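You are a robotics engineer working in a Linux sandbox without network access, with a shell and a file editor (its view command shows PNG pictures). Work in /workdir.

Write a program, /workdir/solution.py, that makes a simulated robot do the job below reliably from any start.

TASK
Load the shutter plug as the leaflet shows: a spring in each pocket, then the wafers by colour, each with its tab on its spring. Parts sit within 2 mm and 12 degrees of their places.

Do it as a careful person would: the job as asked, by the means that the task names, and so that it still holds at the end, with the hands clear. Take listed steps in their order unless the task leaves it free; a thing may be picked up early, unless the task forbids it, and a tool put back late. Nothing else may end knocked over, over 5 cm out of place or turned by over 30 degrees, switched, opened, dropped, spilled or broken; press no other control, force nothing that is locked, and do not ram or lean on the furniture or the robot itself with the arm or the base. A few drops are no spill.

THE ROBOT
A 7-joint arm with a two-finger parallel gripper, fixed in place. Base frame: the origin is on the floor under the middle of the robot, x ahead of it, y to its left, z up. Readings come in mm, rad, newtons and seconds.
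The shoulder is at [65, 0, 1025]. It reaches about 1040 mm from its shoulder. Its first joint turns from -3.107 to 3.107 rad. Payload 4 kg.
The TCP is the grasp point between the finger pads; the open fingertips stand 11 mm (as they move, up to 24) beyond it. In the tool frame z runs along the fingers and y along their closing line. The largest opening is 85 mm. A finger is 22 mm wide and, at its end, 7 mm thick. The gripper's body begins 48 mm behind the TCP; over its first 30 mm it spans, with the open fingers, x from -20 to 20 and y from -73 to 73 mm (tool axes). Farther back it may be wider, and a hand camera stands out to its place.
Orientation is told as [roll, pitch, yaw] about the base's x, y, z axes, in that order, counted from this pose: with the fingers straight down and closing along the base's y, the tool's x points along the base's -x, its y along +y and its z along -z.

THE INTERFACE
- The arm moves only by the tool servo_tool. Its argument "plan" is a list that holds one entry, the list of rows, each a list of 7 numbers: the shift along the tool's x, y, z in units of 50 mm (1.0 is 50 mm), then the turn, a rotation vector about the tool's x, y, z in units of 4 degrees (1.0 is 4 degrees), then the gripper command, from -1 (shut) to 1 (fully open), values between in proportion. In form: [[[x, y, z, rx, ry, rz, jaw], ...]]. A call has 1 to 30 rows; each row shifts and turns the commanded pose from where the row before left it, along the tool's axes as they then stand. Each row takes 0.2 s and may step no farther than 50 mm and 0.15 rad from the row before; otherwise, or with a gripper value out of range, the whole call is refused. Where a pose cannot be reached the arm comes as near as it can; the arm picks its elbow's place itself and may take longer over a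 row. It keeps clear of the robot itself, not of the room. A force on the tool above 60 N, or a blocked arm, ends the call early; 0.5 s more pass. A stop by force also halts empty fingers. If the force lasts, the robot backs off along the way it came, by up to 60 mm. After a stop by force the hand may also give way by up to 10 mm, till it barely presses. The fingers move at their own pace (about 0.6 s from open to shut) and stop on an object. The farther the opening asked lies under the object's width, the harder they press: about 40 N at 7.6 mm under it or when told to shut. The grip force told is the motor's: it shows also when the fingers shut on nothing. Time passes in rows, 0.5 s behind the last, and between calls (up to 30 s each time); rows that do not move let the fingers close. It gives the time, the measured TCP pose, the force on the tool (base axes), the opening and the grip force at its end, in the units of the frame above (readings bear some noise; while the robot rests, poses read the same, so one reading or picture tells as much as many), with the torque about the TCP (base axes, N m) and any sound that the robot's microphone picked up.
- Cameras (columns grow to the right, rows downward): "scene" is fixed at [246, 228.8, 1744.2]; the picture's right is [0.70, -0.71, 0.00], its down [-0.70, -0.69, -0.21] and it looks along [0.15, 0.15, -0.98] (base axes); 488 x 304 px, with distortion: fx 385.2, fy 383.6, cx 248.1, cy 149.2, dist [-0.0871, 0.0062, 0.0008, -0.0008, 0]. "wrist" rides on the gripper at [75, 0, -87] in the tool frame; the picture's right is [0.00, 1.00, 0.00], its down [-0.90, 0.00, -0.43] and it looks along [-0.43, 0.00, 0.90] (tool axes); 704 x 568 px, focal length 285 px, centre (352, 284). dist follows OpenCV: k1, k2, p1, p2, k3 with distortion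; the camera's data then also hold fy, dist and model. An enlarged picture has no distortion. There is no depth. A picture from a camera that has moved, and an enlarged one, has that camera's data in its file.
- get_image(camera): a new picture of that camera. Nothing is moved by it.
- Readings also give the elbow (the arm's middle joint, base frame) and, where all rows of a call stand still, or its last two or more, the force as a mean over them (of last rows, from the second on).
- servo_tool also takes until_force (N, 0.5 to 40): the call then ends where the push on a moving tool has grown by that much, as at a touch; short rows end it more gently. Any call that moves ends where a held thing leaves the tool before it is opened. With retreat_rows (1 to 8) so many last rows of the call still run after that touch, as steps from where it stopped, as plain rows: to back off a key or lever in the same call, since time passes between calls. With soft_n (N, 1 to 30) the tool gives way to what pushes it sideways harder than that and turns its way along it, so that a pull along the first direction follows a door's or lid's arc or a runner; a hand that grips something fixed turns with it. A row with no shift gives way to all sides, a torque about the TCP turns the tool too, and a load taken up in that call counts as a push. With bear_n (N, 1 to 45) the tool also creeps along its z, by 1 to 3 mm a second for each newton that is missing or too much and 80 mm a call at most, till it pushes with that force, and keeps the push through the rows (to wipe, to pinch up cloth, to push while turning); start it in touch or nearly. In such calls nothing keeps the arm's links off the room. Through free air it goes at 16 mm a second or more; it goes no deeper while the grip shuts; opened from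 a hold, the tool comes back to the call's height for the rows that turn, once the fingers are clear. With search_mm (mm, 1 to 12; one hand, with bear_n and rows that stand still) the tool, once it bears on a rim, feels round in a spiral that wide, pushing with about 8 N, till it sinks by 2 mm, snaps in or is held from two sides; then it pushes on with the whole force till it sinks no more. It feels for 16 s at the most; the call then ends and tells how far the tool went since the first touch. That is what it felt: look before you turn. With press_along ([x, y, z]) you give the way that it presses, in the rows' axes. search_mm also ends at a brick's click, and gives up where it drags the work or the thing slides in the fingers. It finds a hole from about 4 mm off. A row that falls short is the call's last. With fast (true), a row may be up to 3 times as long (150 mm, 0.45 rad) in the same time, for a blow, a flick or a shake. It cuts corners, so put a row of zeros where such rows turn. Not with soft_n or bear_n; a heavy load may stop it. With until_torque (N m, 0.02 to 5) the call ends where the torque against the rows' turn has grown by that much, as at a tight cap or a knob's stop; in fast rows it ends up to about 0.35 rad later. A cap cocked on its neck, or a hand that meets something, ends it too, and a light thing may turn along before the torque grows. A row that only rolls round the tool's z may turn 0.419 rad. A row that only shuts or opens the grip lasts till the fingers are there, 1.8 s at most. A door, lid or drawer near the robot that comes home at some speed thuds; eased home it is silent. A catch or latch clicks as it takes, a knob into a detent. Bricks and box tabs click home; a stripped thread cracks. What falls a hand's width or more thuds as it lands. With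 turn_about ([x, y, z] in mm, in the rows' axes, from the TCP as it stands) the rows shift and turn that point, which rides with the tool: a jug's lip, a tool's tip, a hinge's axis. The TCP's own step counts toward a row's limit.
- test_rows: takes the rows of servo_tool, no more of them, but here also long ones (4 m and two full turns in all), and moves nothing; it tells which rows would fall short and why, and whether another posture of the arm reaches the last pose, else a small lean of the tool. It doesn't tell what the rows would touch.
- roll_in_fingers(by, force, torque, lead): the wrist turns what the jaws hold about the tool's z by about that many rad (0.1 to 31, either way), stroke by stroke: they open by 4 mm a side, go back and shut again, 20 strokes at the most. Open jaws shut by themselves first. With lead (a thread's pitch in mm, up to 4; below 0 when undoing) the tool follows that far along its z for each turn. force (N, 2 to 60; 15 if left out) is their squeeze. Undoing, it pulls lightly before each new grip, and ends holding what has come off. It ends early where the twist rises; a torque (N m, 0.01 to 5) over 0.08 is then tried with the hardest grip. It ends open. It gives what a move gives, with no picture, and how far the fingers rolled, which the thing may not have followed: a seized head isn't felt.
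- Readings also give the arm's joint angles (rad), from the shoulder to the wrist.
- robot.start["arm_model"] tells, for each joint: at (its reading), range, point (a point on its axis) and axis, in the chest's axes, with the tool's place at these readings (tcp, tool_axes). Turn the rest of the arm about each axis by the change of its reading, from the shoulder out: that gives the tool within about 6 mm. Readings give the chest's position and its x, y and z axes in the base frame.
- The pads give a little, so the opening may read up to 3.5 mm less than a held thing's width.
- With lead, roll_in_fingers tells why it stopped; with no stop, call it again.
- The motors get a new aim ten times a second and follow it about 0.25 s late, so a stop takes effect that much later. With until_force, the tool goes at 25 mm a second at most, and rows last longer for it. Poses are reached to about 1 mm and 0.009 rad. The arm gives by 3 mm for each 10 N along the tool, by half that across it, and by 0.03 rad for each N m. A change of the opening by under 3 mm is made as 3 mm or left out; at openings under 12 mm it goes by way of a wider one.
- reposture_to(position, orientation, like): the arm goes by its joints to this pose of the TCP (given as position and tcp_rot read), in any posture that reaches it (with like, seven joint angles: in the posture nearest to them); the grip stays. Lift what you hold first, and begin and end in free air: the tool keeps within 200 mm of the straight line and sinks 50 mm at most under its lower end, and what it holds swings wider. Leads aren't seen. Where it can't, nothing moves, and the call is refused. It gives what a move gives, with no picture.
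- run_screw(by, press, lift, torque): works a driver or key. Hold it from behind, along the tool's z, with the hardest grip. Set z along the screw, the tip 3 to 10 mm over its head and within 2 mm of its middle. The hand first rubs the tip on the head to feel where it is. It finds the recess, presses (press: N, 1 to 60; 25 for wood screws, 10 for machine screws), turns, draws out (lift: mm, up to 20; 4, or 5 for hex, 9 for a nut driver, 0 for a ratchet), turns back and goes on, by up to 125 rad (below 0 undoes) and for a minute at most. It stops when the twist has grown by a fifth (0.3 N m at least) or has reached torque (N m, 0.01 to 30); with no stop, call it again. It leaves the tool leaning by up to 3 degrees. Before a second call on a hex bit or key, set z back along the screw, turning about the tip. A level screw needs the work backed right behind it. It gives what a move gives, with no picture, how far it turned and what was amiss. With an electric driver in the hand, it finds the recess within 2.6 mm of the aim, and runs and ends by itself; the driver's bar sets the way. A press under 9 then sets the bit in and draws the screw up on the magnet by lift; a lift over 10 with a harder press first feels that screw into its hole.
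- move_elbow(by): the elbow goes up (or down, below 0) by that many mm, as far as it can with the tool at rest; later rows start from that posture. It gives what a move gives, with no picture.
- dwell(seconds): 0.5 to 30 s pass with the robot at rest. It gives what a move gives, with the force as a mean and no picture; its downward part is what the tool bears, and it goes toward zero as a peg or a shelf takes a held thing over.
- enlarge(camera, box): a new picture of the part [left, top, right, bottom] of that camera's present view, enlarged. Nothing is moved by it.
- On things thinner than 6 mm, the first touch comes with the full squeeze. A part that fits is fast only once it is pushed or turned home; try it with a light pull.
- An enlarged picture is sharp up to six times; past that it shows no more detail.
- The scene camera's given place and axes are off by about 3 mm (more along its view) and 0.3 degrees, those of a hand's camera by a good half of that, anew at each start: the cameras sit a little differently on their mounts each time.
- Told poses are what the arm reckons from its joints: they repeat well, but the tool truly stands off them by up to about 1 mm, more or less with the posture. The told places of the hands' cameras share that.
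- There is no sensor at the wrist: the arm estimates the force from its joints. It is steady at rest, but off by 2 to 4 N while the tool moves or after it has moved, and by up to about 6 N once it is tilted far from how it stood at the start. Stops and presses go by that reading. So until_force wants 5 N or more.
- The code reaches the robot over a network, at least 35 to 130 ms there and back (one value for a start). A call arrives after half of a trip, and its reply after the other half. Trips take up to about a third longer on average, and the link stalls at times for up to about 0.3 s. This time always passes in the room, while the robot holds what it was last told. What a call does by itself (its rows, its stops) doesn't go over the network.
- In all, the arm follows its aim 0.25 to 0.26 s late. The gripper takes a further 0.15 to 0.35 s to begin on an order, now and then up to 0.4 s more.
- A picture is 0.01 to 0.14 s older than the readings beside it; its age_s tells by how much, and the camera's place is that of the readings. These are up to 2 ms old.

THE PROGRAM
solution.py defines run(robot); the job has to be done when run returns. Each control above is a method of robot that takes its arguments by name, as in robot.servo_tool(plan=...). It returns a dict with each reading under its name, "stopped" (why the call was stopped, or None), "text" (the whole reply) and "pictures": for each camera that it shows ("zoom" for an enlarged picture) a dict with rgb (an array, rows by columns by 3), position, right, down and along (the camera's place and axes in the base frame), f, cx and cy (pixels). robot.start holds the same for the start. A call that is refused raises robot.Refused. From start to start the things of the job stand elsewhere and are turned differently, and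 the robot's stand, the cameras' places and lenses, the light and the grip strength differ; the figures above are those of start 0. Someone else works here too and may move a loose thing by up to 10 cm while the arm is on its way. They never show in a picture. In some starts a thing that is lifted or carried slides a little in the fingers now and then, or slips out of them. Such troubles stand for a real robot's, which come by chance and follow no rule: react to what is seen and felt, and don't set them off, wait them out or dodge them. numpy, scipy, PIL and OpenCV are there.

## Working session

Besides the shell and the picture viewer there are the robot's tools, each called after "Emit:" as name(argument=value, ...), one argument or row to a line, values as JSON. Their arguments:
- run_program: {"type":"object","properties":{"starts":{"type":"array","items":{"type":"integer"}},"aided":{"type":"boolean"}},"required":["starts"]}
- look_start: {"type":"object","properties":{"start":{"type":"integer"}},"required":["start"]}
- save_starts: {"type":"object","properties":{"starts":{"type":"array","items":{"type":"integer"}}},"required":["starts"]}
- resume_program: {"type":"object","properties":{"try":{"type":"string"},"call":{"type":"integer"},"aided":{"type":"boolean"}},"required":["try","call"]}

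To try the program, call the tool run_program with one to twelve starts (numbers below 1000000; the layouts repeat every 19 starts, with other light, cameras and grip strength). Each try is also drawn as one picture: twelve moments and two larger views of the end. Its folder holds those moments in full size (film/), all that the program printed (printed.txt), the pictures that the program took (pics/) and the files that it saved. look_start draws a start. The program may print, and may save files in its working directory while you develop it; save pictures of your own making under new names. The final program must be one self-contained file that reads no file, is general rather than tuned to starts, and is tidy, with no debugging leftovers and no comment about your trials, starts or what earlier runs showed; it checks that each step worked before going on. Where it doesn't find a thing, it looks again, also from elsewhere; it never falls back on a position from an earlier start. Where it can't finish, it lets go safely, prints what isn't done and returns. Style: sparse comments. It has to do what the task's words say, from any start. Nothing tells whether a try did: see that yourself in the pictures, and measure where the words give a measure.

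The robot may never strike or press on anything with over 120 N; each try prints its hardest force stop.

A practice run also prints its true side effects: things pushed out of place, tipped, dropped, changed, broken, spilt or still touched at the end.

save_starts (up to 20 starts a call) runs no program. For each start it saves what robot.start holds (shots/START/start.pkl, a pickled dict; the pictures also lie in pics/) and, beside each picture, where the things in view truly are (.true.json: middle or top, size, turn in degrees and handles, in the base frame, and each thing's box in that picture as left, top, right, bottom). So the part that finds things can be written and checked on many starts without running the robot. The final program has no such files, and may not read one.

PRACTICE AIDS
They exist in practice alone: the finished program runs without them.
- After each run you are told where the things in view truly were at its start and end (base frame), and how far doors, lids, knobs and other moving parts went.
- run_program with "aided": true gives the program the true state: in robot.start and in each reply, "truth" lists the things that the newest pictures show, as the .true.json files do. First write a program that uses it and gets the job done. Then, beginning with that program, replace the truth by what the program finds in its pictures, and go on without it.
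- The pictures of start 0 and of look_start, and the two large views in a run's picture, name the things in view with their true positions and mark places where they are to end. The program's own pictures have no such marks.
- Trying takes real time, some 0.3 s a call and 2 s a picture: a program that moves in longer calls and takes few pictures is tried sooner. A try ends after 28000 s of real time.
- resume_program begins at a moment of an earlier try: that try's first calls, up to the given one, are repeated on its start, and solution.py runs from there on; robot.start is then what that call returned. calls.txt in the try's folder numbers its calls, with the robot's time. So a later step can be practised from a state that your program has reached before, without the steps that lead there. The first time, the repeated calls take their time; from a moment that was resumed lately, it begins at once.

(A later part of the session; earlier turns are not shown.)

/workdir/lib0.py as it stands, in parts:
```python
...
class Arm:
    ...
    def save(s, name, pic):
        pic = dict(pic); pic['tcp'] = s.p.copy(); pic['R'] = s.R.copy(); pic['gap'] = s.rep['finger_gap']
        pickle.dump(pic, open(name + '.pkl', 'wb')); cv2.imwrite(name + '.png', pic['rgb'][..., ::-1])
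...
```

Emit:
run_program(
  starts=[3000,4000,4001,4002,4003,4004,4005,4006,4007,4008,4009,4010],
)

```text
start 3000: the program ran to its end; ended at 1091 s after 687 calls; force stops 0; side effects: none; picture: runs/080_start3000/film.png
truly, at the start (base frame, mm): copper wafer middle [736.0, 263.0, 763.0], turned -26.0 degrees; brass wafer middle [635.0, 313.0, 763.0], turned -26.0 degrees; steel wafer middle [685.0, 288.0, 763.0], turned -26.0 degrees; steel wafer middle [660.0, 300.0, 763.0], turned -26.0 degrees; copper wafer middle [711.0, 276.0, 763.0], turned -26.0 degrees; brass wafer middle [610.0, 325.0, 763.0], turned -26.0 degrees; spring holder middle [389.0, 523.0, 750.0], turned -45.0 degrees; shutter plug middle [530.0, 424.0, 776.0], turned -45.0 degrees
truly, at the end (base frame, mm): wafer spring middle [516.0, 427.0, 778.0], turned 76.0 degrees; copper wafer middle [537.0, 420.0, 778.0], turned -45.0 degrees; wafer spring middle [526.0, 418.0, 778.0], turned 154.0 degrees; brass wafer middle [539.0, 413.0, 778.0], turned 134.0 degrees; wafer spring middle [542.0, 424.0, 778.0], turned 28.0 degrees; steel wafer middle [530.0, 423.0, 778.0], turned 135.0 degrees; wafer spring middle [532.0, 434.0, 778.0], turned 119.0 degrees; steel wafer middle [528.0, 429.0, 778.0], turned -45.0 degrees; wafer spring middle [535.0, 409.0, 778.0], turned -121.0 degrees; copper wafer middle [518.0, 438.0, 778.0], turned -45.0 degrees; wafer spring middle [523.0, 443.0, 778.0], turned -151.0 degrees; brass wafer middle [521.0, 432.0, 778.0], turned 135.0 degrees; shutter plug middle [529.0, 425.0, 776.0], turned -45.0 degrees; spring holder middle [389.0, 523.0, 750.0], turned -45.0 degrees; wafer holder middle [670.0, 295.0, 749.0], turned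 -27.0 degrees; leaflet middle [667.0, 680.0, 873.0], turned -55.0 degrees

start 4000: the program ran to its end; ended at 827 s after 499 calls; force stops 0; side effects: none; picture: runs/080_start4000/film.png
truly, at the start (base frame, mm): copper wafer middle [697.0, 199.0, 763.0], turned -42.0 degrees; brass wafer middle [614.0, 275.0, 763.0], turned -42.0 degrees; steel wafer middle [655.0, 237.0, 763.0], turned -42.0 degrees; steel wafer middle [635.0, 256.0, 763.0], turned -42.0 degrees; copper wafer middle [676.0, 218.0, 763.0], turned -42.0 degrees; brass wafer middle [593.0, 293.0, 763.0], turned -42.0 degrees; spring holder middle [354.0, 488.0, 750.0], turned -45.0 degrees; shutter plug middle [495.0, 389.0, 776.0], turned -45.0 degrees; leaflet middle [597.0, 523.0, 873.0], turned -48.0 degrees
truly, at the end (base frame, mm): wafer spring middle [481.0, 392.0, 778.0], turned 17.0 degrees; copper wafer middle [501.0, 385.0, 778.0], turned -45.0 degrees; wafer spring middle [497.0, 398.0, 778.0], turned -26.0 degrees; brass wafer middle [504.0, 378.0, 778.0], turned 135.0 degrees; wafer spring middle [506.0, 389.0, 778.0], turned 61.0 degrees; steel wafer middle [495.0, 387.0, 778.0], turned 135.0 degrees; wafer spring middle [500.0, 373.0, 778.0], turned 179.0 degrees; steel wafer middle [493.0, 393.0, 778.0], turned -45.0 degrees; wafer spring middle [491.0, 383.0, 778.0], turned 30.0 degrees; copper wafer middle [483.0, 403.0, 778.0], turned -45.0 degrees; wafer spring middle [488.0, 407.0, 778.0], turned 71.0 degrees; brass wafer middle [486.0, 396.0, 778.0], turned 135.0 degrees; shutter plug middle [494.0, 390.0, 776.0], turned -45.0 degrees; leaflet middle [597.0, 523.0, 873.0], turned -48.0 degrees; spring holder middle [354.0, 488.0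, 750.0], turned -45.0 degrees; wafer holder middle [643.0, 246.0, 749.0], turned -42.0 degrees

start 4001: the program ran to its end; ended at 673 s after 430 calls; force stops 0; side effects: none; picture: runs/080_start4001/film.png
truly, at the start (base frame, mm): brass wafer middle [415.0, 168.0, 763.0], turned -18.0 degrees; brass wafer middle [388.0, 177.0, 763.0], turned -18.0 degrees; spring holder middle [283.0, 488.0, 750.0], turned -45.0 degrees; shutter plug middle [424.0, 389.0, 776.0], turned -45.0 degrees
truly, at the end (base frame, mm): wafer spring middle [430.0, 372.0, 778.0], turned 80.0 degrees; copper wafer middle [432.0, 383.0, 779.0], turned -45.0 degrees; wafer spring middle [421.0, 381.0, 778.0], turned -179.0 degrees; brass wafer middle [435.0, 376.0, 778.0], turned 135.0 degrees; wafer spring middle [412.0, 390.0, 778.0], turned -120.0 degrees; steel wafer middle [425.0, 386.0, 778.0], turned 135.0 degrees; wafer spring middle [427.0, 397.0, 778.0], turned 91.0 degrees; steel wafer middle [423.0, 392.0, 779.0], turned -45.0 degrees; wafer spring middle [436.0, 387.0, 778.0], turned -159.0 degrees; copper wafer middle [414.0, 401.0, 778.0], turned -45.0 degrees; wafer spring middle [418.0, 406.0, 778.0], turned 0.0 degrees; brass wafer middle [416.0, 395.0, 778.0], turned 135.0 degrees; shutter plug middle [424.0, 389.0, 776.0], turned -45.0 degrees; leaflet middle [565.0, 588.0, 873.0], turned -53.0 degrees; spring holder middle [283.0, 488.0, 750.0], turned -45.0 degrees; wafer holder middle [455.0, 154.0, 749.0], turned -18.0 degrees

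start 4002: the program ran to its end; ended at 806 s after 656 calls; force stops 0; side effects: none; picture: runs/080_start4002/film.png
truly, at the start (base frame, mm): copper wafer middle [669.0, 127.0, 763.0], turned -28.0 degrees; wafer spring middle [272.0, 463.0, 746.0], turned -105.0 degrees; brass wafer middle [570.0, 180.0, 763.0], turned -28.0 degrees; steel wafer middle [620.0, 154.0, 763.0], turned -28.0 degrees; wafer spring middle [298.0, 436.0, 746.0], turned -130.0 degrees; steel wafer middle [595.0, 167.0, 763.0], turned -28.0 degrees; copper wafer middle [644.0, 140.0, 763.0], turned -28.0 degrees; brass wafer middle [546.0, 193.0, 763.0], turned -28.0 degrees; wafer holder middle [607.0, 159.0, 749.0], turned -28.0 degrees; shutter plug middle [530.0, 354.0, 776.0], turned -45.0 degrees
truly, at the end (base frame, mm): copper wafer middle [669.0, 127.0, 763.0], turned -28.0 degrees; brass wafer middle [570.0, 180.0, 763.0], turned -28.0 degrees; steel wafer middle [529.0, 357.0, 778.0], turned -45.0 degrees; copper wafer middle [520.0, 366.0, 778.0], turned -45.0 degrees; brass wafer middle [522.0, 360.0, 778.0], turned 135.0 degrees; shutter plug middle [530.0, 354.0, 776.0], turned -45.0 degrees; wafer holder middle [607.0, 159.0, 749.0], turned -28.0 degrees; spring holder middle [389.0, 453.0, 750.0], turned -45.0 degrees; leaflet middle [602.0, 571.0, 873.0], turned -47.0 degrees

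start 4003: the program ran to its end; ended at 868 s after 526 calls; force stops 0; side effects: none; picture: runs/080_start4003/film.png
truly, at the start (base frame, mm): brass wafer middle [558.0, 290.0, 763.0], turned -76.0 degrees; wafer spring middle [254.0, 414.0, 746.0], turned -50.0 degrees; steel wafer middle [572.0, 236.0, 763.0], turned -76.0 degrees; steel wafer middle [565.0, 263.0, 763.0], turned -76.0 degrees; wafer spring middle [269.0, 373.0, 746.0], turned 161.0 degrees; copper wafer middle [578.0, 208.0, 763.0], turned -76.0 degrees; wafer spring middle [324.0, 419.0, 746.0], turned -4.0 degrees; brass wafer middle [551.0, 317.0, 763.0], turned -76.0 degrees; wafer holder middle [567.0, 249.0, 749.0], turned -76.0 degrees; shutter plug middle [424.0, 389.0, 776.0], turned -45.0 degrees
truly, at the end (base frame, mm): wafer spring middle [430.0, 372.0, 778.0], turned 119.0 degrees; copper wafer middle [432.0, 383.0, 778.0], turned -45.0 degrees; wafer spring middle [437.0, 387.0, 778.0], turned 91.0 degrees; brass wafer middle [435.0, 376.0, 778.0], turned 136.0 degrees; wafer spring middle [412.0, 390.0, 778.0], turned -60.0 degrees; steel wafer middle [426.0, 386.0, 778.0], turned 135.0 degrees; wafer spring middle [428.0, 397.0, 778.0], turned -179.0 degrees; steel wafer middle [423.0, 392.0, 778.0], turned -45.0 degrees; wafer spring middle [421.0, 381.0, 778.0], turned 169.0 degrees; copper wafer middle [414.0, 401.0, 778.0], turned -45.0 degrees; wafer spring middle [419.0, 406.0, 778.0], turned -5.0 degrees; brass wafer middle [417.0, 395.0, 778.0], turned 135.0 degrees; shutter plug middle [425.0, 389.0, 776.0], turned -45.0 degrees; leaflet middle [611.0, 517.0, 873.0], turned -48.0 degrees; spring holder middle [283.0, 488.0, 750.0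], turned -45.0 degrees; wafer holder middle [567.0, 249.0, 749.0], turned -76.0 degrees

start 4004: the program ran to its end; ended at 788 s after 494 calls; force stops 0; side effects: none; picture: runs/080_start4004/film.png
truly, at the start (base frame, mm): brass wafer middle [404.0, 243.0, 763.0], turned -29.0 degrees; steel wafer middle [428.0, 229.0, 763.0], turned -29.0 degrees; brass wafer middle [379.0, 256.0, 763.0], turned -29.0 degrees; spring holder middle [319.0, 456.0, 750.0], turned -45.0 degrees; shutter plug middle [460.0, 354.0, 776.0], turned -45.0 degrees; wafer holder middle [440.0, 221.0, 749.0], turned -29.0 degrees; leaflet middle [584.0, 556.0, 873.0], turned -43.0 degrees
truly, at the end (base frame, mm): wafer spring middle [456.0, 346.0, 778.0], turned -144.0 degrees; copper wafer middle [467.0, 348.0, 778.0], turned -45.0 degrees; wafer spring middle [465.0, 337.0, 778.0], turned -20.0 degrees; brass wafer middle [469.0, 342.0, 779.0], turned 135.0 degrees; wafer spring middle [446.0, 355.0, 778.0], turned -90.0 degrees; steel wafer middle [460.0, 351.0, 778.0], turned 135.0 degrees; wafer spring middle [471.0, 353.0, 778.0], turned 23.0 degrees; steel wafer middle [458.0, 357.0, 779.0], turned -45.0 degrees; wafer spring middle [453.0, 371.0, 778.0], turned 133.0 degrees; copper wafer middle [448.0, 366.0, 778.0], turned -45.0 degrees; wafer spring middle [462.0, 362.0, 778.0], turned -113.0 degrees; brass wafer middle [451.0, 360.0, 778.0], turned 135.0 degrees; shutter plug middle [459.0, 354.0, 776.0], turned -45.0 degrees; wafer holder middle [440.0, 220.0, 749.0], turned -29.0 degrees; leaflet middle [584.0, 556.0, 873.0], turned -43.0 degrees; spring holder middle [319.0, 456.0, 750.0], turned -45.0 degrees

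start 4005: the program ran to its end; ended at 697 s after 433 calls; force stops 0; side effects: none; picture: runs/080_start4005/film.png
truly, at the start (base frame, mm): copper wafer middle [494.0, 129.0, 763.0], turned -31.0 degrees; brass wafer middle [398.0, 187.0, 763.0], turned -31.0 degrees; steel wafer middle [446.0, 158.0, 763.0], turned -31.0 degrees; steel wafer middle [422.0, 173.0, 763.0], turned -31.0 degrees; copper wafer middle [470.0, 144.0, 763.0], turned -31.0 degrees; brass wafer middle [374.0, 202.0, 763.0], turned -31.0 degrees; spring holder middle [318.0, 453.0, 750.0], turned -45.0 degrees; shutter plug middle [460.0, 354.0, 776.0], turned -45.0 degrees; leaflet middle [551.0, 513.0, 873.0], turned -48.0 degrees; wafer holder middle [433.0, 164.0, 749.0], turned -31.0 degrees
truly, at the end (base frame, mm): wafer spring middle [472.0, 352.0, 778.0], turned -101.0 degrees; copper wafer middle [467.0, 348.0, 778.0], turned -45.0 degrees; wafer spring middle [463.0, 361.0, 778.0], turned -180.0 degrees; brass wafer middle [470.0, 341.0, 778.0], turned 134.0 degrees; wafer spring middle [453.0, 371.0, 778.0], turned 54.0 degrees; steel wafer middle [461.0, 350.0, 778.0], turned 135.0 degrees; wafer spring middle [456.0, 346.0, 778.0], turned -169.0 degrees; steel wafer middle [458.0, 357.0, 778.0], turned -45.0 degrees; wafer spring middle [465.0, 337.0, 778.0], turned -91.0 degrees; copper wafer middle [449.0, 366.0, 778.0], turned -45.0 degrees; wafer spring middle [447.0, 355.0, 778.0], turned 157.0 degrees; brass wafer middle [452.0, 360.0, 779.0], turned 136.0 degrees; shutter plug middle [460.0, 353.0, 776.0], turned -45.0 degrees; leaflet middle [551.0, 513.0, 873.0], turned -48.0 degrees; spring holder middle [318.0, 453.0, 750.0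], turned -45.0 degrees; wafer holder middle [433.0, 164.0, 749.0], turned -31.0 degrees

start 4006: the program ran to its end; ended at 826 s after 516 calls; force stops 0; side effects: none; picture: runs/080_start4006/film.png
truly, at the start (base frame, mm): copper wafer middle [715.0, 322.0, 763.0], turned -43.0 degrees; brass wafer middle [634.0, 398.0, 763.0], turned -43.0 degrees; steel wafer middle [674.0, 360.0, 763.0], turned -43.0 degrees; steel wafer middle [654.0, 379.0, 763.0], turned -43.0 degrees; copper wafer middle [695.0, 341.0, 763.0], turned -43.0 degrees; brass wafer middle [613.0, 417.0, 763.0], turned -43.0 degrees; spring holder middle [309.0, 372.0, 750.0], turned -41.0 degrees; shutter plug middle [460.0, 424.0, 776.0], turned -45.0 degrees
truly, at the end (base frame, mm): wafer spring middle [470.0, 425.0, 778.0], turned 118.0 degrees; copper wafer middle [465.0, 421.0, 778.0], turned -45.0 degrees; wafer spring middle [445.0, 428.0, 778.0], turned 129.0 degrees; brass wafer middle [468.0, 414.0, 778.0], turned 135.0 degrees; wafer spring middle [454.0, 419.0, 778.0], turned 90.0 degrees; steel wafer middle [459.0, 423.0, 778.0], turned 135.0 degrees; wafer spring middle [461.0, 434.0, 778.0], turned -74.0 degrees; steel wafer middle [456.0, 430.0, 778.0], turned -45.0 degrees; wafer spring middle [452.0, 444.0, 778.0], turned -107.0 degrees; copper wafer middle [447.0, 439.0, 778.0], turned -45.0 degrees; wafer spring middle [463.0, 410.0, 778.0], turned 60.0 degrees; brass wafer middle [450.0, 432.0, 778.0], turned 135.0 degrees; shutter plug middle [458.0, 426.0, 776.0], turned -45.0 degrees; spring holder middle [309.0, 372.0, 750.0], turned -41.0 degrees; leaflet middle [543.0, 692.0, 873.0], turned -43.0 degrees; wafer holder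 middle [663.0, 369.0, 749.0], turned -43.0 degrees

start 4007: the program ran to its end; ended at 688 s after 441 calls; force stops 0; side effects: none; picture: runs/080_start4007/film.png
truly, at the start (base frame, mm): copper wafer middle [736.0, 263.0, 763.0], turned -26.0 degrees; brass wafer middle [635.0, 313.0, 763.0], turned -26.0 degrees; steel wafer middle [685.0, 288.0, 763.0], turned -26.0 degrees; steel wafer middle [660.0, 300.0, 763.0], turned -26.0 degrees; copper wafer middle [711.0, 276.0, 763.0], turned -26.0 degrees; brass wafer middle [610.0, 325.0, 763.0], turned -26.0 degrees; spring holder middle [389.0, 523.0, 750.0], turned -45.0 degrees; shutter plug middle [530.0, 424.0, 776.0], turned -45.0 degrees; wafer holder middle [672.0, 293.0, 749.0], turned -26.0 degrees
truly, at the end (base frame, mm): wafer spring middle [517.0, 426.0, 778.0], turned 75.0 degrees; copper wafer middle [538.0, 419.0, 778.0], turned -45.0 degrees; wafer spring middle [526.0, 417.0, 778.0], turned 167.0 degrees; brass wafer middle [540.0, 412.0, 778.0], turned 135.0 degrees; wafer spring middle [542.0, 423.0, 778.0], turned 14.0 degrees; steel wafer middle [531.0, 421.0, 778.0], turned 135.0 degrees; wafer spring middle [533.0, 433.0, 778.0], turned 117.0 degrees; steel wafer middle [528.0, 428.0, 778.0], turned -45.0 degrees; wafer spring middle [535.0, 407.0, 778.0], turned -136.0 degrees; copper wafer middle [519.0, 437.0, 778.0], turned -45.0 degrees; wafer spring middle [524.0, 441.0, 778.0], turned -145.0 degrees; brass wafer middle [522.0, 431.0, 778.0], turned 135.0 degrees; shutter plug middle [530.0, 424.0, 776.0], turned -45.0 degrees; spring holder middle [389.0, 523.0, 750.0], turned -45.0 degrees; wafer holder middle [672.0, 293.0, 749.0],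 turned -26.0 degrees; leaflet middle [667.0, 680.0, 873.0], turned -55.0 degrees

start 4008: the program ran to its end; ended at 731 s after 458 calls; force stops 0; side effects: none; picture: runs/080_start4008/film.png
truly, at the start (base frame, mm): copper wafer middle [569.0, 274.0, 763.0], turned -28.0 degrees; brass wafer middle [470.0, 327.0, 763.0], turned -28.0 degrees; wafer spring middle [294.0, 573.0, 746.0], turned 73.0 degrees; steel wafer middle [519.0, 301.0, 763.0], turned -28.0 degrees; steel wafer middle [495.0, 314.0, 763.0], turned -28.0 degrees; copper wafer middle [544.0, 287.0, 763.0], turned -28.0 degrees; brass wafer middle [445.0, 340.0, 763.0], turned -28.0 degrees; wafer holder middle [506.0, 306.0, 749.0], turned -28.0 degrees; shutter plug middle [460.0, 495.0, 776.0], turned -45.0 degrees; spring holder middle [318.0, 594.0, 750.0], turned -45.0 degrees
truly, at the end (base frame, mm): wafer spring middle [465.0, 479.0, 778.0], turned -120.0 degrees; copper wafer middle [466.0, 490.0, 778.0], turned -45.0 degrees; wafer spring middle [446.0, 497.0, 778.0], turned 161.0 degrees; brass wafer middle [469.0, 484.0, 779.0], turned 135.0 degrees; wafer spring middle [462.0, 504.0, 778.0], turned 143.0 degrees; steel wafer middle [460.0, 493.0, 778.0], turned 135.0 degrees; wafer spring middle [452.0, 513.0, 778.0], turned -146.0 degrees; steel wafer middle [457.0, 499.0, 778.0], turned -45.0 degrees; wafer spring middle [471.0, 495.0, 778.0], turned 128.0 degrees; copper wafer middle [448.0, 508.0, 778.0], turned -45.0 degrees; wafer spring middle [455.0, 488.0, 778.0], turned -33.0 degrees; brass wafer middle [451.0, 502.0, 779.0], turned 134.0 degrees; shutter plug middle [459.0, 496.0, 776.0], turned -45.0 degrees; leaflet middle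 [706.0, 607.0, 873.0], turned -58.0 degrees; spring holder middle [318.0, 594.0, 750.0], turned -45.0 degrees; wafer holder middle [506.0, 306.0, 749.0], turned -28.0 degrees

start 4009: the program ran to its end; ended at 785 s after 495 calls; force stops 0; side effects: none; picture: runs/080_start4009/film.png
truly, at the start (base frame, mm): 
truly, at the end (base frame, mm): wafer spring middle [455.0, 418.0, 778.0], turned -98.0 degrees; copper wafer middle [466.0, 420.0, 779.0], turned -46.0 degrees; wafer spring middle [464.0, 409.0, 778.0], turned 141.0 degrees; brass wafer middle [469.0, 413.0, 779.0], turned 135.0 degrees; wafer spring middle [446.0, 427.0, 778.0], turned -150.0 degrees; steel wafer middle [459.0, 422.0, 778.0], turned 134.0 degrees; wafer spring middle [461.0, 433.0, 778.0], turned 92.0 degrees; steel wafer middle [457.0, 429.0, 778.0], turned -45.0 degrees; wafer spring middle [470.0, 424.0, 778.0], turned -75.0 degrees; copper wafer middle [448.0, 438.0, 778.0], turned -45.0 degrees; wafer spring middle [452.0, 443.0, 778.0], turned 135.0 degrees; brass wafer middle [450.0, 432.0, 778.0], turned 135.0 degrees; shutter plug middle [458.0, 425.0, 776.0], turned -45.0 degrees; leaflet middle [679.0, 510.0, 873.0], turned -48.0 degrees; spring holder middle [318.0, 523.0, 750.0], turned -45.0 degrees; wafer holder middle [607.0, 243.0, 749.0], turned -56.0 degrees

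start 4010: the program ran to its end; ended at 1545 s after 969 calls; force stops 0; side effects: none; picture: runs/080_start4010/film.png
truly, at the start (base frame, mm): steel wafer middle [514.0, 229.0, 763.0], turned -65.0 degrees; steel wafer middle [502.0, 254.0, 763.0], turned -65.0 degrees; brass wafer middle [478.0, 305.0, 763.0], turned -65.0 degrees; spring holder middle [318.0, 523.0, 750.0], turned -45.0 degrees; shutter plug middle [460.0, 424.0, 776.0], turned -45.0 degrees
truly, at the end (base frame, mm): wafer spring middle [461.0, 434.0, 778.0], turned -109.0 degrees; copper wafer middle [466.0, 420.0, 778.0], turned -45.0 degrees; wafer spring middle [471.0, 425.0, 778.0], turned 120.0 degrees; brass wafer middle [469.0, 414.0, 779.0], turned 135.0 degrees; wafer spring middle [446.0, 427.0, 778.0], turned -79.0 degrees; steel wafer middle [460.0, 423.0, 778.0], turned 135.0 degrees; wafer spring middle [452.0, 443.0, 778.0], turned -150.0 degrees; steel wafer middle [457.0, 429.0, 778.0], turned -45.0 degrees; wafer spring middle [464.0, 409.0, 778.0], turned 166.0 degrees; copper wafer middle [448.0, 438.0, 778.0], turned -45.0 degrees; wafer spring middle [455.0, 418.0, 778.0], turned -87.0 degrees; brass wafer middle [450.0, 432.0, 778.0], turned 135.0 degrees; shutter plug middle [458.0, 426.0, 776.0], turned -45.0 degrees; leaflet middle [656.0, 551.0, 873.0], turned -28.0 degrees; spring holder middle [318.0, 523.0, 750.0], turned -45.0 degrees; wafer holder middle [507.0, 240.0, 749.0], turned -65.0 degrees
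```

```bash
cd /workdir && grep -n "MISSED\|Not done\|Done\|Traceback" runs/080_*/log.txt | cut -c1-220; grep -n "^tabs" runs/080_start4002/log.txt; awk '/^tabs/{n++} n>=4' runs/080_start4002/log.txt | head -150
```

```text
runs/080_start3000/log.txt:308:MISSED the arm did not get there [530.7 412.8 850.9] 2.0 [1.1, 1.122, 1.1, 1.014, -0.953, 1.491, 0.548]
runs/080_start3000/log.txt:519:Done: six springs and six wafers are in.
runs/080_start4000/log.txt:416:Done: six springs and six wafers are in.
runs/080_start4001/log.txt:367:Done: six springs and six wafers are in.
runs/080_start4002/log.txt:315:MISSED the fingers do not hold the part [554.9 329.8 805.8] 0.0 [0.527, 0.909, -0.12, 1.237, 0.117, 1.002, 0.124]
runs/080_start4002/log.txt:331:MISSED the plug is not seen clearly [492.1 288.  845.3] 14.0 [0.517, 0.705, -0.113, 1.524, 0.091, 0.92, 0.131]
runs/080_start4002/log.txt:340:MISSED the plug is not seen clearly [492.9 288.  844.8] 14.0 [0.513, 0.707, -0.117, 1.524, 0.094, 0.918, 0.129]
runs/080_start4002/log.txt:349:MISSED the plug is not seen clearly [492.  287.9 845.3] 14.0 [0.511, 0.703, -0.12, 1.529, 0.098, 0.913, 0.126]
runs/080_start4002/log.txt:358:MISSED the plug is not seen clearly [492.7 287.9 845.4] 14.0 [0.51, 0.705, -0.126, 1.527, 0.101, 0.913, 0.124]
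runs/080_start4002/log.txt:367:MISSED the plug is not seen clearly [492.1 287.4 845. ] 14.0 [0.506, 0.703, -0.129, 1.531, 0.105, 0.911, 0.12]
runs/080_start4002/log.txt:376:MISSED the plug is not seen clearly [492.3 288.4 845.1] 14.0 [0.506, 0.707, -0.133, 1.524, 0.108, 0.92, 0.115]
runs/080_start4002/log.txt:385:MISSED the plug is not seen clearly [492.5 288.2 845.4] 14.0 [0.518, 0.705, -0.11, 1.524, 0.091, 0.92, 0.129]
runs/080_start4002/log.txt:394:MISSED the plug is not seen clearly [492.  287.6 845.5] 14.0 [0.515, 0.705, -0.115, 1.525, 0.093, 0.92, 0.127]
runs/080_start4002/log.txt:403:MISSED the plug is not seen clearly [492.5 287.8 845.2] 14.0 [0.513, 0.703, -0.119, 1.531, 0.099, 0.909, 0.127]
runs/080_start4002/log.txt:412:MISSED the plug is not seen clearly [492.5 287.5 845.1] 14.0 [0.506, 0.707, -0.126, 1.525, 0.098, 0.918, 0.129]
runs/080_start4002/log.txt:421:MISSED the plug is not seen clearly [492.2 287.4 845.5] 14.0 [0.511, 0.703, -0.126, 1.531, 0.106, 0.911, 0.119]
runs/080_start4002/log.txt:430:MISSED the plug is not seen clearly [492.2 287.6 844.9] 14.0 [0.506, 0.707, -0.129, 1.525, 0.105, 0.918, 0.117]
runs/080_start4002/log.txt:439:MISSED the plug is not seen clearly [491.9 287.8 845.6] 14.0 [0.52, 0.703, -0.108, 1.525, 0.087, 0.918, 0.131]
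runs/080_start4002/log.txt:448:MISSED the plug is not seen clearly [492.7 287.4 845. ] 14.0 [0.517, 0.703, -0.112, 1.529, 0.091, 0.911, 0.127]
runs/080_start4002/log.txt:457:MISSED the plug is not seen clearly [492.4 287.8 845.2] 14.0 [0.515, 0.703, -0.117, 1.529, 0.098, 0.911, 0.129]
runs/080_start4002/log.txt:466:MISSED the plug is not seen clearly [492.2 287.7 845.8] 14.0 [0.515, 0.707, -0.119, 1.522, 0.099, 0.923, 0.119]
runs/080_start4002/log.txt:475:MISSED the plug is not seen clearly [492.7 288.  845. ] 14.0 [0.506, 0.707, -0.127, 1.525, 0.099, 0.916, 0.129]
runs/080_start4002/log.txt:484:MISSED the plug is not seen clearly [492.1 288.  844.9] 14.0 [0.511, 0.703, -0.126, 1.532, 0.108, 0.908, 0.112]
runs/080_start4002/log.txt:493:MISSED the plug is not seen clearly [492.2 287.6 845.3] 14.0 [0.518, 0.705, -0.108, 1.525, 0.086, 0.918, 0.14]
runs/080_start4002/log.txt:502:MISSED the plug is not seen clearly [492.8 287.5 845.3] 14.0 [0.517, 0.705, -0.11, 1.525, 0.089, 0.918, 0.129]
runs/080_start4002/log.txt:511:MISSED the plug is not seen clearly [492.3 288.2 845.5] 14.0 [0.515, 0.703, -0.117, 1.529, 0.094, 0.913, 0.131]
runs/080_start4002/log.txt:520:MISSED the plug is not seen clearly [492.4 287.6 845.7] 14.0 [0.511, 0.703, -0.12, 1.529, 0.098, 0.913, 0.129]
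runs/080_start4002/log.txt:529:MISSED the plug is not seen clearly [491.8 287.7 845.1] 14.0 [0.511, 0.705, -0.122, 1.529, 0.099, 0.915, 0.119]
runs/080_start4002/log.txt:538:MISSED the plug is not seen clearly [492.4 287.8 844.8] 14.0 [0.508, 0.707, -0.127, 1.527, 0.103, 0.915, 0.124]
runs/080_start4002/log.txt:547:MISSED the plug is not seen clearly [492.1 287.9 845.5] 14.0 [0.524, 0.702, -0.101, 1.531, 0.084, 0.913, 0.131]
runs/080_start4002/log.txt:556:MISSED the plug is not seen clearly [492.5 287.5 845.3] 14.0 [0.52, 0.705, -0.108, 1.525, 0.089, 0.916, 0.136]
runs/080_start4002/log.txt:565:MISSED the plug is not seen clearly [492.6 287.2 845.3] 14.0 [0.517, 0.705, -0.113, 1.525, 0.093, 0.916, 0.134]
runs/080_start4002/log.txt:574:MISSED the plug is not seen clearly [492.6 287.9 844.9] 14.0 [0.515, 0.705, -0.115, 1.529, 0.094, 0.913, 0.124]
runs/080_start4002/log.txt:583:MISSED the plug is not seen clearly [492.3 287.5 845.4] 14.0 [0.513, 0.707, -0.12, 1.52, 0.099, 0.923, 0.127]
runs/080_start4002/log.txt:584:Not done (too many attempts failed). Counted from the blue end, springs [] and wafers [5, 6] are not in.
runs/080_start4003/log.txt:83:MISSED stopped in row 1: the held thing left the tool; the commanded pose is now the measured one [191.8 485.  807.2] 0.0 [0.998, 0.796, -0.503, 1.618, 0.476, 0.848, 0.661]
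runs/080_start4003/log.txt:101:MISSED stopped in row 9: the held thing left the tool; the commanded pose is now the measured one [377.3 402.3 840. ] 0.0 [0.567, 0.777, -0.567, 1.546, 0.473, 0.96, 1.073]
runs/080_start4003/log.txt:448:Done: six springs and six wafers are in.
runs/080_start4004/log.txt:405:Done: six springs and six wafers are in.
runs/080_start4005/log.txt:369:Done: six springs and six wafers are in.
runs/080_start4006/log.txt:416:Done: six springs and six wafers are in.
runs/080_start4007/log.txt:376:Done: six springs and six wafers are in.
runs/080_start4008/log.txt:384:Done: six springs and six wafers are in.
runs/080_start4009/log.txt:240:MISSED stopped in row 1: the held thing left the tool; the commanded pose is now the measured one [596.1 252.4 832.5] 0.0 [0.775, 0.935, 0.695, 1.251, -0.593, 1.155, 0.545]
runs/080_start4009/log.txt:432:Done: six springs and six wafers are in.
runs/080_start4010/log.txt:196:MISSED stopped in row 5: the held thing left the tool; the commanded pose is now the measured one [476.4 322.2 839.8] 0.0 [0.44, 0.759, -0.374, 1.494, 0.318, 0.949, 2.318]
runs/080_start4010/log.txt:410:MISSED stopped in row 5: the held thing left the tool; the commanded pose is now the measured one [492.7 279.4 804.2] 0.0 [0.232, 0.846, -0.583, 1.566, 0.555, 0.901, 2.576]
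runs/080_start4010/log.txt:573:MISSED the fingers do not hold the wafer [391.6 334.6 766.3] 16.1 [1.082, 0.789, 0.456, 1.782, -0.51, 0.689, -1.134]
runs/080_start4010/log.txt:603:MISSED the fingers do not hold the wafer [393.2 334.3 764. ] 16.8 [1.096, 0.799, 0.483, 1.78, -0.545, 0.696, -1.22]
runs/080_start4010/log.txt:632:MISSED stopped in row 3: the held thing left the tool; the commanded pose is now the measured one [419.8 464.3 788. ] 12.8 [0.775, 0.937, -0.265, 1.272, 0.257, 0.969, 1.271]
runs/080_start4010/log.txt:757:Done: six springs and six wafers are in.
140:tabs [None, None, None, None, None, None]
186:tabs [('copper', True), None, None, None, None, None]
221:tabs [('copper', True), ('brass', True), None, None, None, None]
256:tabs [('copper', True), ('brass', True), ('steel', True), None, None, None]
291:tabs [('steel', True), ('steel', True), ('steel', True), ('steel', True), ('steel', True), ('steel', True)]
tabs [('copper', True), ('brass', True), ('steel', True), None, None, None]
pockets [0.17 0.04 0.05] [0.68 0.24 0.37] [0.   0.48 0.25]
      [v055_wafer t=473.2]
wafer 3 (array([619.2 , 152.64, 774.35]), -28.173213548458392, 1, 'steel')
      [v056_pre t=480.1]
side False False [619.2  152.64 774.35] [ 0.71 -0.01  0.  ] 0.8571428571428571
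lower 7 -0.4 [620.9 155.6 794.7] [0.4, 0.0, 2.4]
lower 6 -0.2 [620.5 155.6 788.9] [1.9, 0.1, 1.1]
held [ 3.82 -0.   36.57] 2.0
      [v057_wheld t=499.1]
follow [0.04 0.   0.  ] 0.8859060402684564
slot 3 0 0 [ 3.18 -0.12 17.07]
lower 3.0 0.3 [529.6 349.2 827.3] [-0.3, 0.8, 0.5]
lower 3.0 -0.1 [529.9 349.5 823.9] [-0.1, 1.0, 1.4]
lower 3.0 0.3 [529.7 349.  821.3] [1.2, 1.3, 1.1]
lower 3.0 0.1 [529.6 349.3 818.1] [1.4, -0.2, 0.4]
lower 3.0 0.1 [529.7 349.1 815.1] [1.3, 0.2, 1.2]
release [ 3.53 -0.05  2.17] 1.743696974775844
      [v058_wrel t=512.8]
      [v059_wcheck t=516.8]
lower 3 -0.4 [529.8 348.8 828. ] [-1.0, -0.7, -1.8]
lower 3 -0.3 [529.8 349.1 825.1] [-0.1, -1.3, 0.1]
lower 3 -0.7 [529.7 349.1 821.7] [0.5, -0.2, -0.7]
lower 3 0.1 [529.7 349.  819.5] [-0.3, 0.0, 0.2]
lower 3 -0.2 [529.6 348.9 816.2] [0.8, 0.1, -0.5]
lower 3 -0.1 [529.4 348.8 813.3] [0.3, 1.8, 1.0]
pressed -0.05630302522422426
      [v060_slots t=529.1]
slid 24.5 [25.49  1.35  0.  ] 0.10434782608695652
slot 0 1.0696578 0.97726136
slot 1 1.0155175 0.92045367
slot 2 0.94841874 0.9068584
slot 3 1.0857399 1.082995
slot 4 1.1190139 1.1327814
slot 5 1.1190139 1.102493
tabs [('steel', True), ('steel', True), ('steel', True), ('steel', True), ('steel', True), ('steel', True)]
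      [v061_three t=530.6]
      [v062_three t=532.3]
      [v063_three t=534.1]
pose [-27.43   2.03  47.11] [-0.22  0.1  -0.97] 0.7824699853908633 1819 steel
sunk False False
pose [-5.03  2.96 41.05] [0.86 0.42 0.28] 0.7001916240520317 545 steel
      [v064_over t=538.8]
touch -0.4 [554.3 330.1 830.7] [-0.5, 0.4, 0.8]
touch -0.4 [554.4 330.2 828.7] [-0.7, 0.2, 1.3]
touch -0.5 [554.3 330.1 826.6] [-0.7, 0.5, 1.3]
touch -0.4 [554.6 330.2 824.7] [0.4, 1.2, 0.6]
touch -0.4 [554.2 330.  822.7] [0.3, 0.7, 0.1]
touch -0.3 [554.4 330.1 820.8] [0.7, 0.3, -0.1]
touch -0.3 [554.5 330.1 818.8] [0.1, 1.0, -0.3]
touch -0.3 [554.4 330.4 816.8] [0.8, 1.2, -0.2]
touch -0.1 [554.3 330.1 815. ] [0.8, 1.9, 0.4]
touch -0.5 [554.1 330.2 812.6] [0.2, 1.5, 0.1]
touch -0.3 [554.4 330.2 810.8] [0.8, 1.3, 0.5]
touch -0.3 [554.3 330.1 808.8] [1.0, 0.8, 1.2]
touch -0.0 [554.4 330.  807.1] [1.0, 0.7, 1.9]
touch 1.8 [554.8 329.9 806.9] [0.6, 0.1, 4.3]
pulled 0.0 [ 0.7  -0.32 -7.56]
Trying again: the fingers do not hold the part
MISSED the fingers do not hold the part [554.9 329.8 805.8] 0.0 [0.527, 0.909, -0.12, 1.237, 0.117, 1.002, 0.124]
      [v065_missed t=568.4]
      [v066_tile t=570.4]
spot [-48.46   0.99 -28.  ]
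spot [-24.9   -0.72 -28.  ]
spot [ -5.53  -0.55 -28.  ]
spot [-33.25  15.64 -28.  ]
spot [-17.38  15.59 -28.  ]
spot [-49.11  17.09 -28.  ]
spot [-10.48 -15.7  -28.  ]
spot [-26.35 -16.58 -28.  ]
spot [114.85 -81.45 -28.  ]
      [v067_slots t=572.5]
      [v068_look_down t=573.8]
      [v069_look_down t=575.0]
Trying again: the plug is not seen clearly
MISSED the plug is not seen clearly [492.1 288.  845.3] 14.0 [0.517, 0.705, -0.113, 1.524, 0.091, 0.92, 0.131]
      [v070_missed t=576.6]
      [v071_tile t=578.5]
spot [ 25.39 -28.93 -28.  ]
spot [-74.48 -28.14 -28.  ]
      [v072_slots t=580.6]
      [v073_look_down t=581.9]
      [v074_look_down t=583.1]
Trying again: the plug is not seen clearly
MISSED the plug is not seen clearly [492.9 288.  844.8] 14.0 [0.513, 0.707, -0.117, 1.524, 0.094, 0.918, 0.129]
      [v075_missed t=584.8]
      [v076_tile t=586.6]
spot [ 25.59 -28.67 -28.  ]
spot [-74.28 -27.88 -28.  ]
      [v077_slots t=588.8]
      [v078_look_down t=590.0]
      [v079_look_down t=591.2]
Trying again: the plug is not seen clearly
MISSED the plug is not seen clearly [492.  287.9 845.3] 14.0 [0.511, 0.703, -0.12, 1.529, 0.098, 0.913, 0.126]
      [v080_missed t=592.9]
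      [v081_tile t=594.8]
spot [ 25.44 -28.32 -28.  ]
spot [-74.2  -27.76 -28.  ]
      [v082_slots t=596.9]
      [v083_look_down t=598.1]
      [v084_look_down t=599.4]
Trying again: the plug is not seen clearly
MISSED the plug is not seen clearly [492.7 287.9 845.4] 14.0 [0.51, 0.705, -0.126, 1.527, 0.101, 0.913, 0.124]
      [v085_missed t=601.0]
      [v086_tile t=602.9]
spot [ 25.17 -28.62 -28.  ]
spot [-74.24 -27.83 -28.  ]
      [v087_slots t=605.0]
      [v088_look_down t=606.2]
      [v089_look_down t=607.5]
Trying again: the plug is not seen clearly
MISSED the plug is not seen clearly [492.1 287.4 845. ] 14.0 [0.506, 0.703, -0.129, 1.531, 0.105, 0.911, 0.12]
      [v090_missed t=609.2]
      [v091_tile t=611.0]
spot [ 25.5  -28.77 -28.  ]
spot [-74.37 -27.97 -28.  ]
      [v092_slots t=613.2]
      [v093_look_down t=614.4]
      [v094_look_down t=615.7]
Trying again: the plug is not seen clearly
MISSED the plug is not seen clearly [492.3 288.4 845.1] 14.0 [0.506, 0.707, -0.133, 1.524, 0.108, 0.92, 0.115]
      [v095_missed t=617.3]
      [v096_tile t=619.2]
spot [ 25.53 -28.85 -28.  ]
spot [-74.1  -28.29 -28.  ]
      [v097_slots t=621.3]
      [v098_look_down t=622.7]
      [v099_look_down t=624.0]
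Trying again: the plug is not seen clearly
MISSED the plug is not seen clearly [492.5 288.2 845.4] 14.0 [0.518, 0.705, -0.11, 1.524, 0.091, 0.92, 0.129]
      [v100_missed t=625.6]
      [v101_tile t=627.5]
spot [ 25.49 -28.85 -28.  ]
spot [-74.15 -28.3  -28.  ]
      [v102_slots t=629.6]
      [v103_look_down t=630.8]
      [v104_look_down t=632.1]
Trying again: the plug is not seen clearly
MISSED the plug is not seen clearly [492.  287.6 845.5] 14.0 [0.515, 0.705, -0.115, 1.525, 0.093, 0.92, 0.127]
      [v105_missed t=633.7]
      [v106_tile t=635.6]
spot [ 25.23 -28.72 -28.  ]
spot [-74.64 -27.93 -28.  ]
      [v107_slots t=637.6]
      [v108_look_down t=638.9]
      [v109_look_down t=640.1]
Trying again: the plug is not seen clearly
MISSED the plug is not seen clearly [492.5 287.8 845.2] 14.0 [0.513, 0.703, -0.119, 1.531, 0.099, 0.909, 0.127]
      [v110_missed t=641.8]
      [v111_tile t=643.6]
```

```bash
cd /workdir && ls runs/080_start4002/v05[0-9]*.png; python3 -c "
from PIL import Image
ims=[Image.open('runs/080_start4002/'+n) for n in ('v054_slots.png','v060_slots.png','v067_slots.png','v068_look_down.png')]
w,h=880,710
m=Image.new('RGB',(2*w,2*h))
for i,im in enumerate(ims): m.paste(im.resize((w,h)),((i%2)*w,(i//2)*h))
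m.save('/tmp/m.png')"
```

```text
runs/080_start4002/v050_pre.png
runs/080_start4002/v051_wheld.png
runs/080_start4002/v052_wrel.png
runs/080_start4002/v053_wcheck.png
runs/080_start4002/v054_slots.png
runs/080_start4002/v055_wafer.png
runs/080_start4002/v056_pre.png
runs/080_start4002/v057_wheld.png
runs/080_start4002/v058_wrel.png
runs/080_start4002/v059_wcheck.png
```

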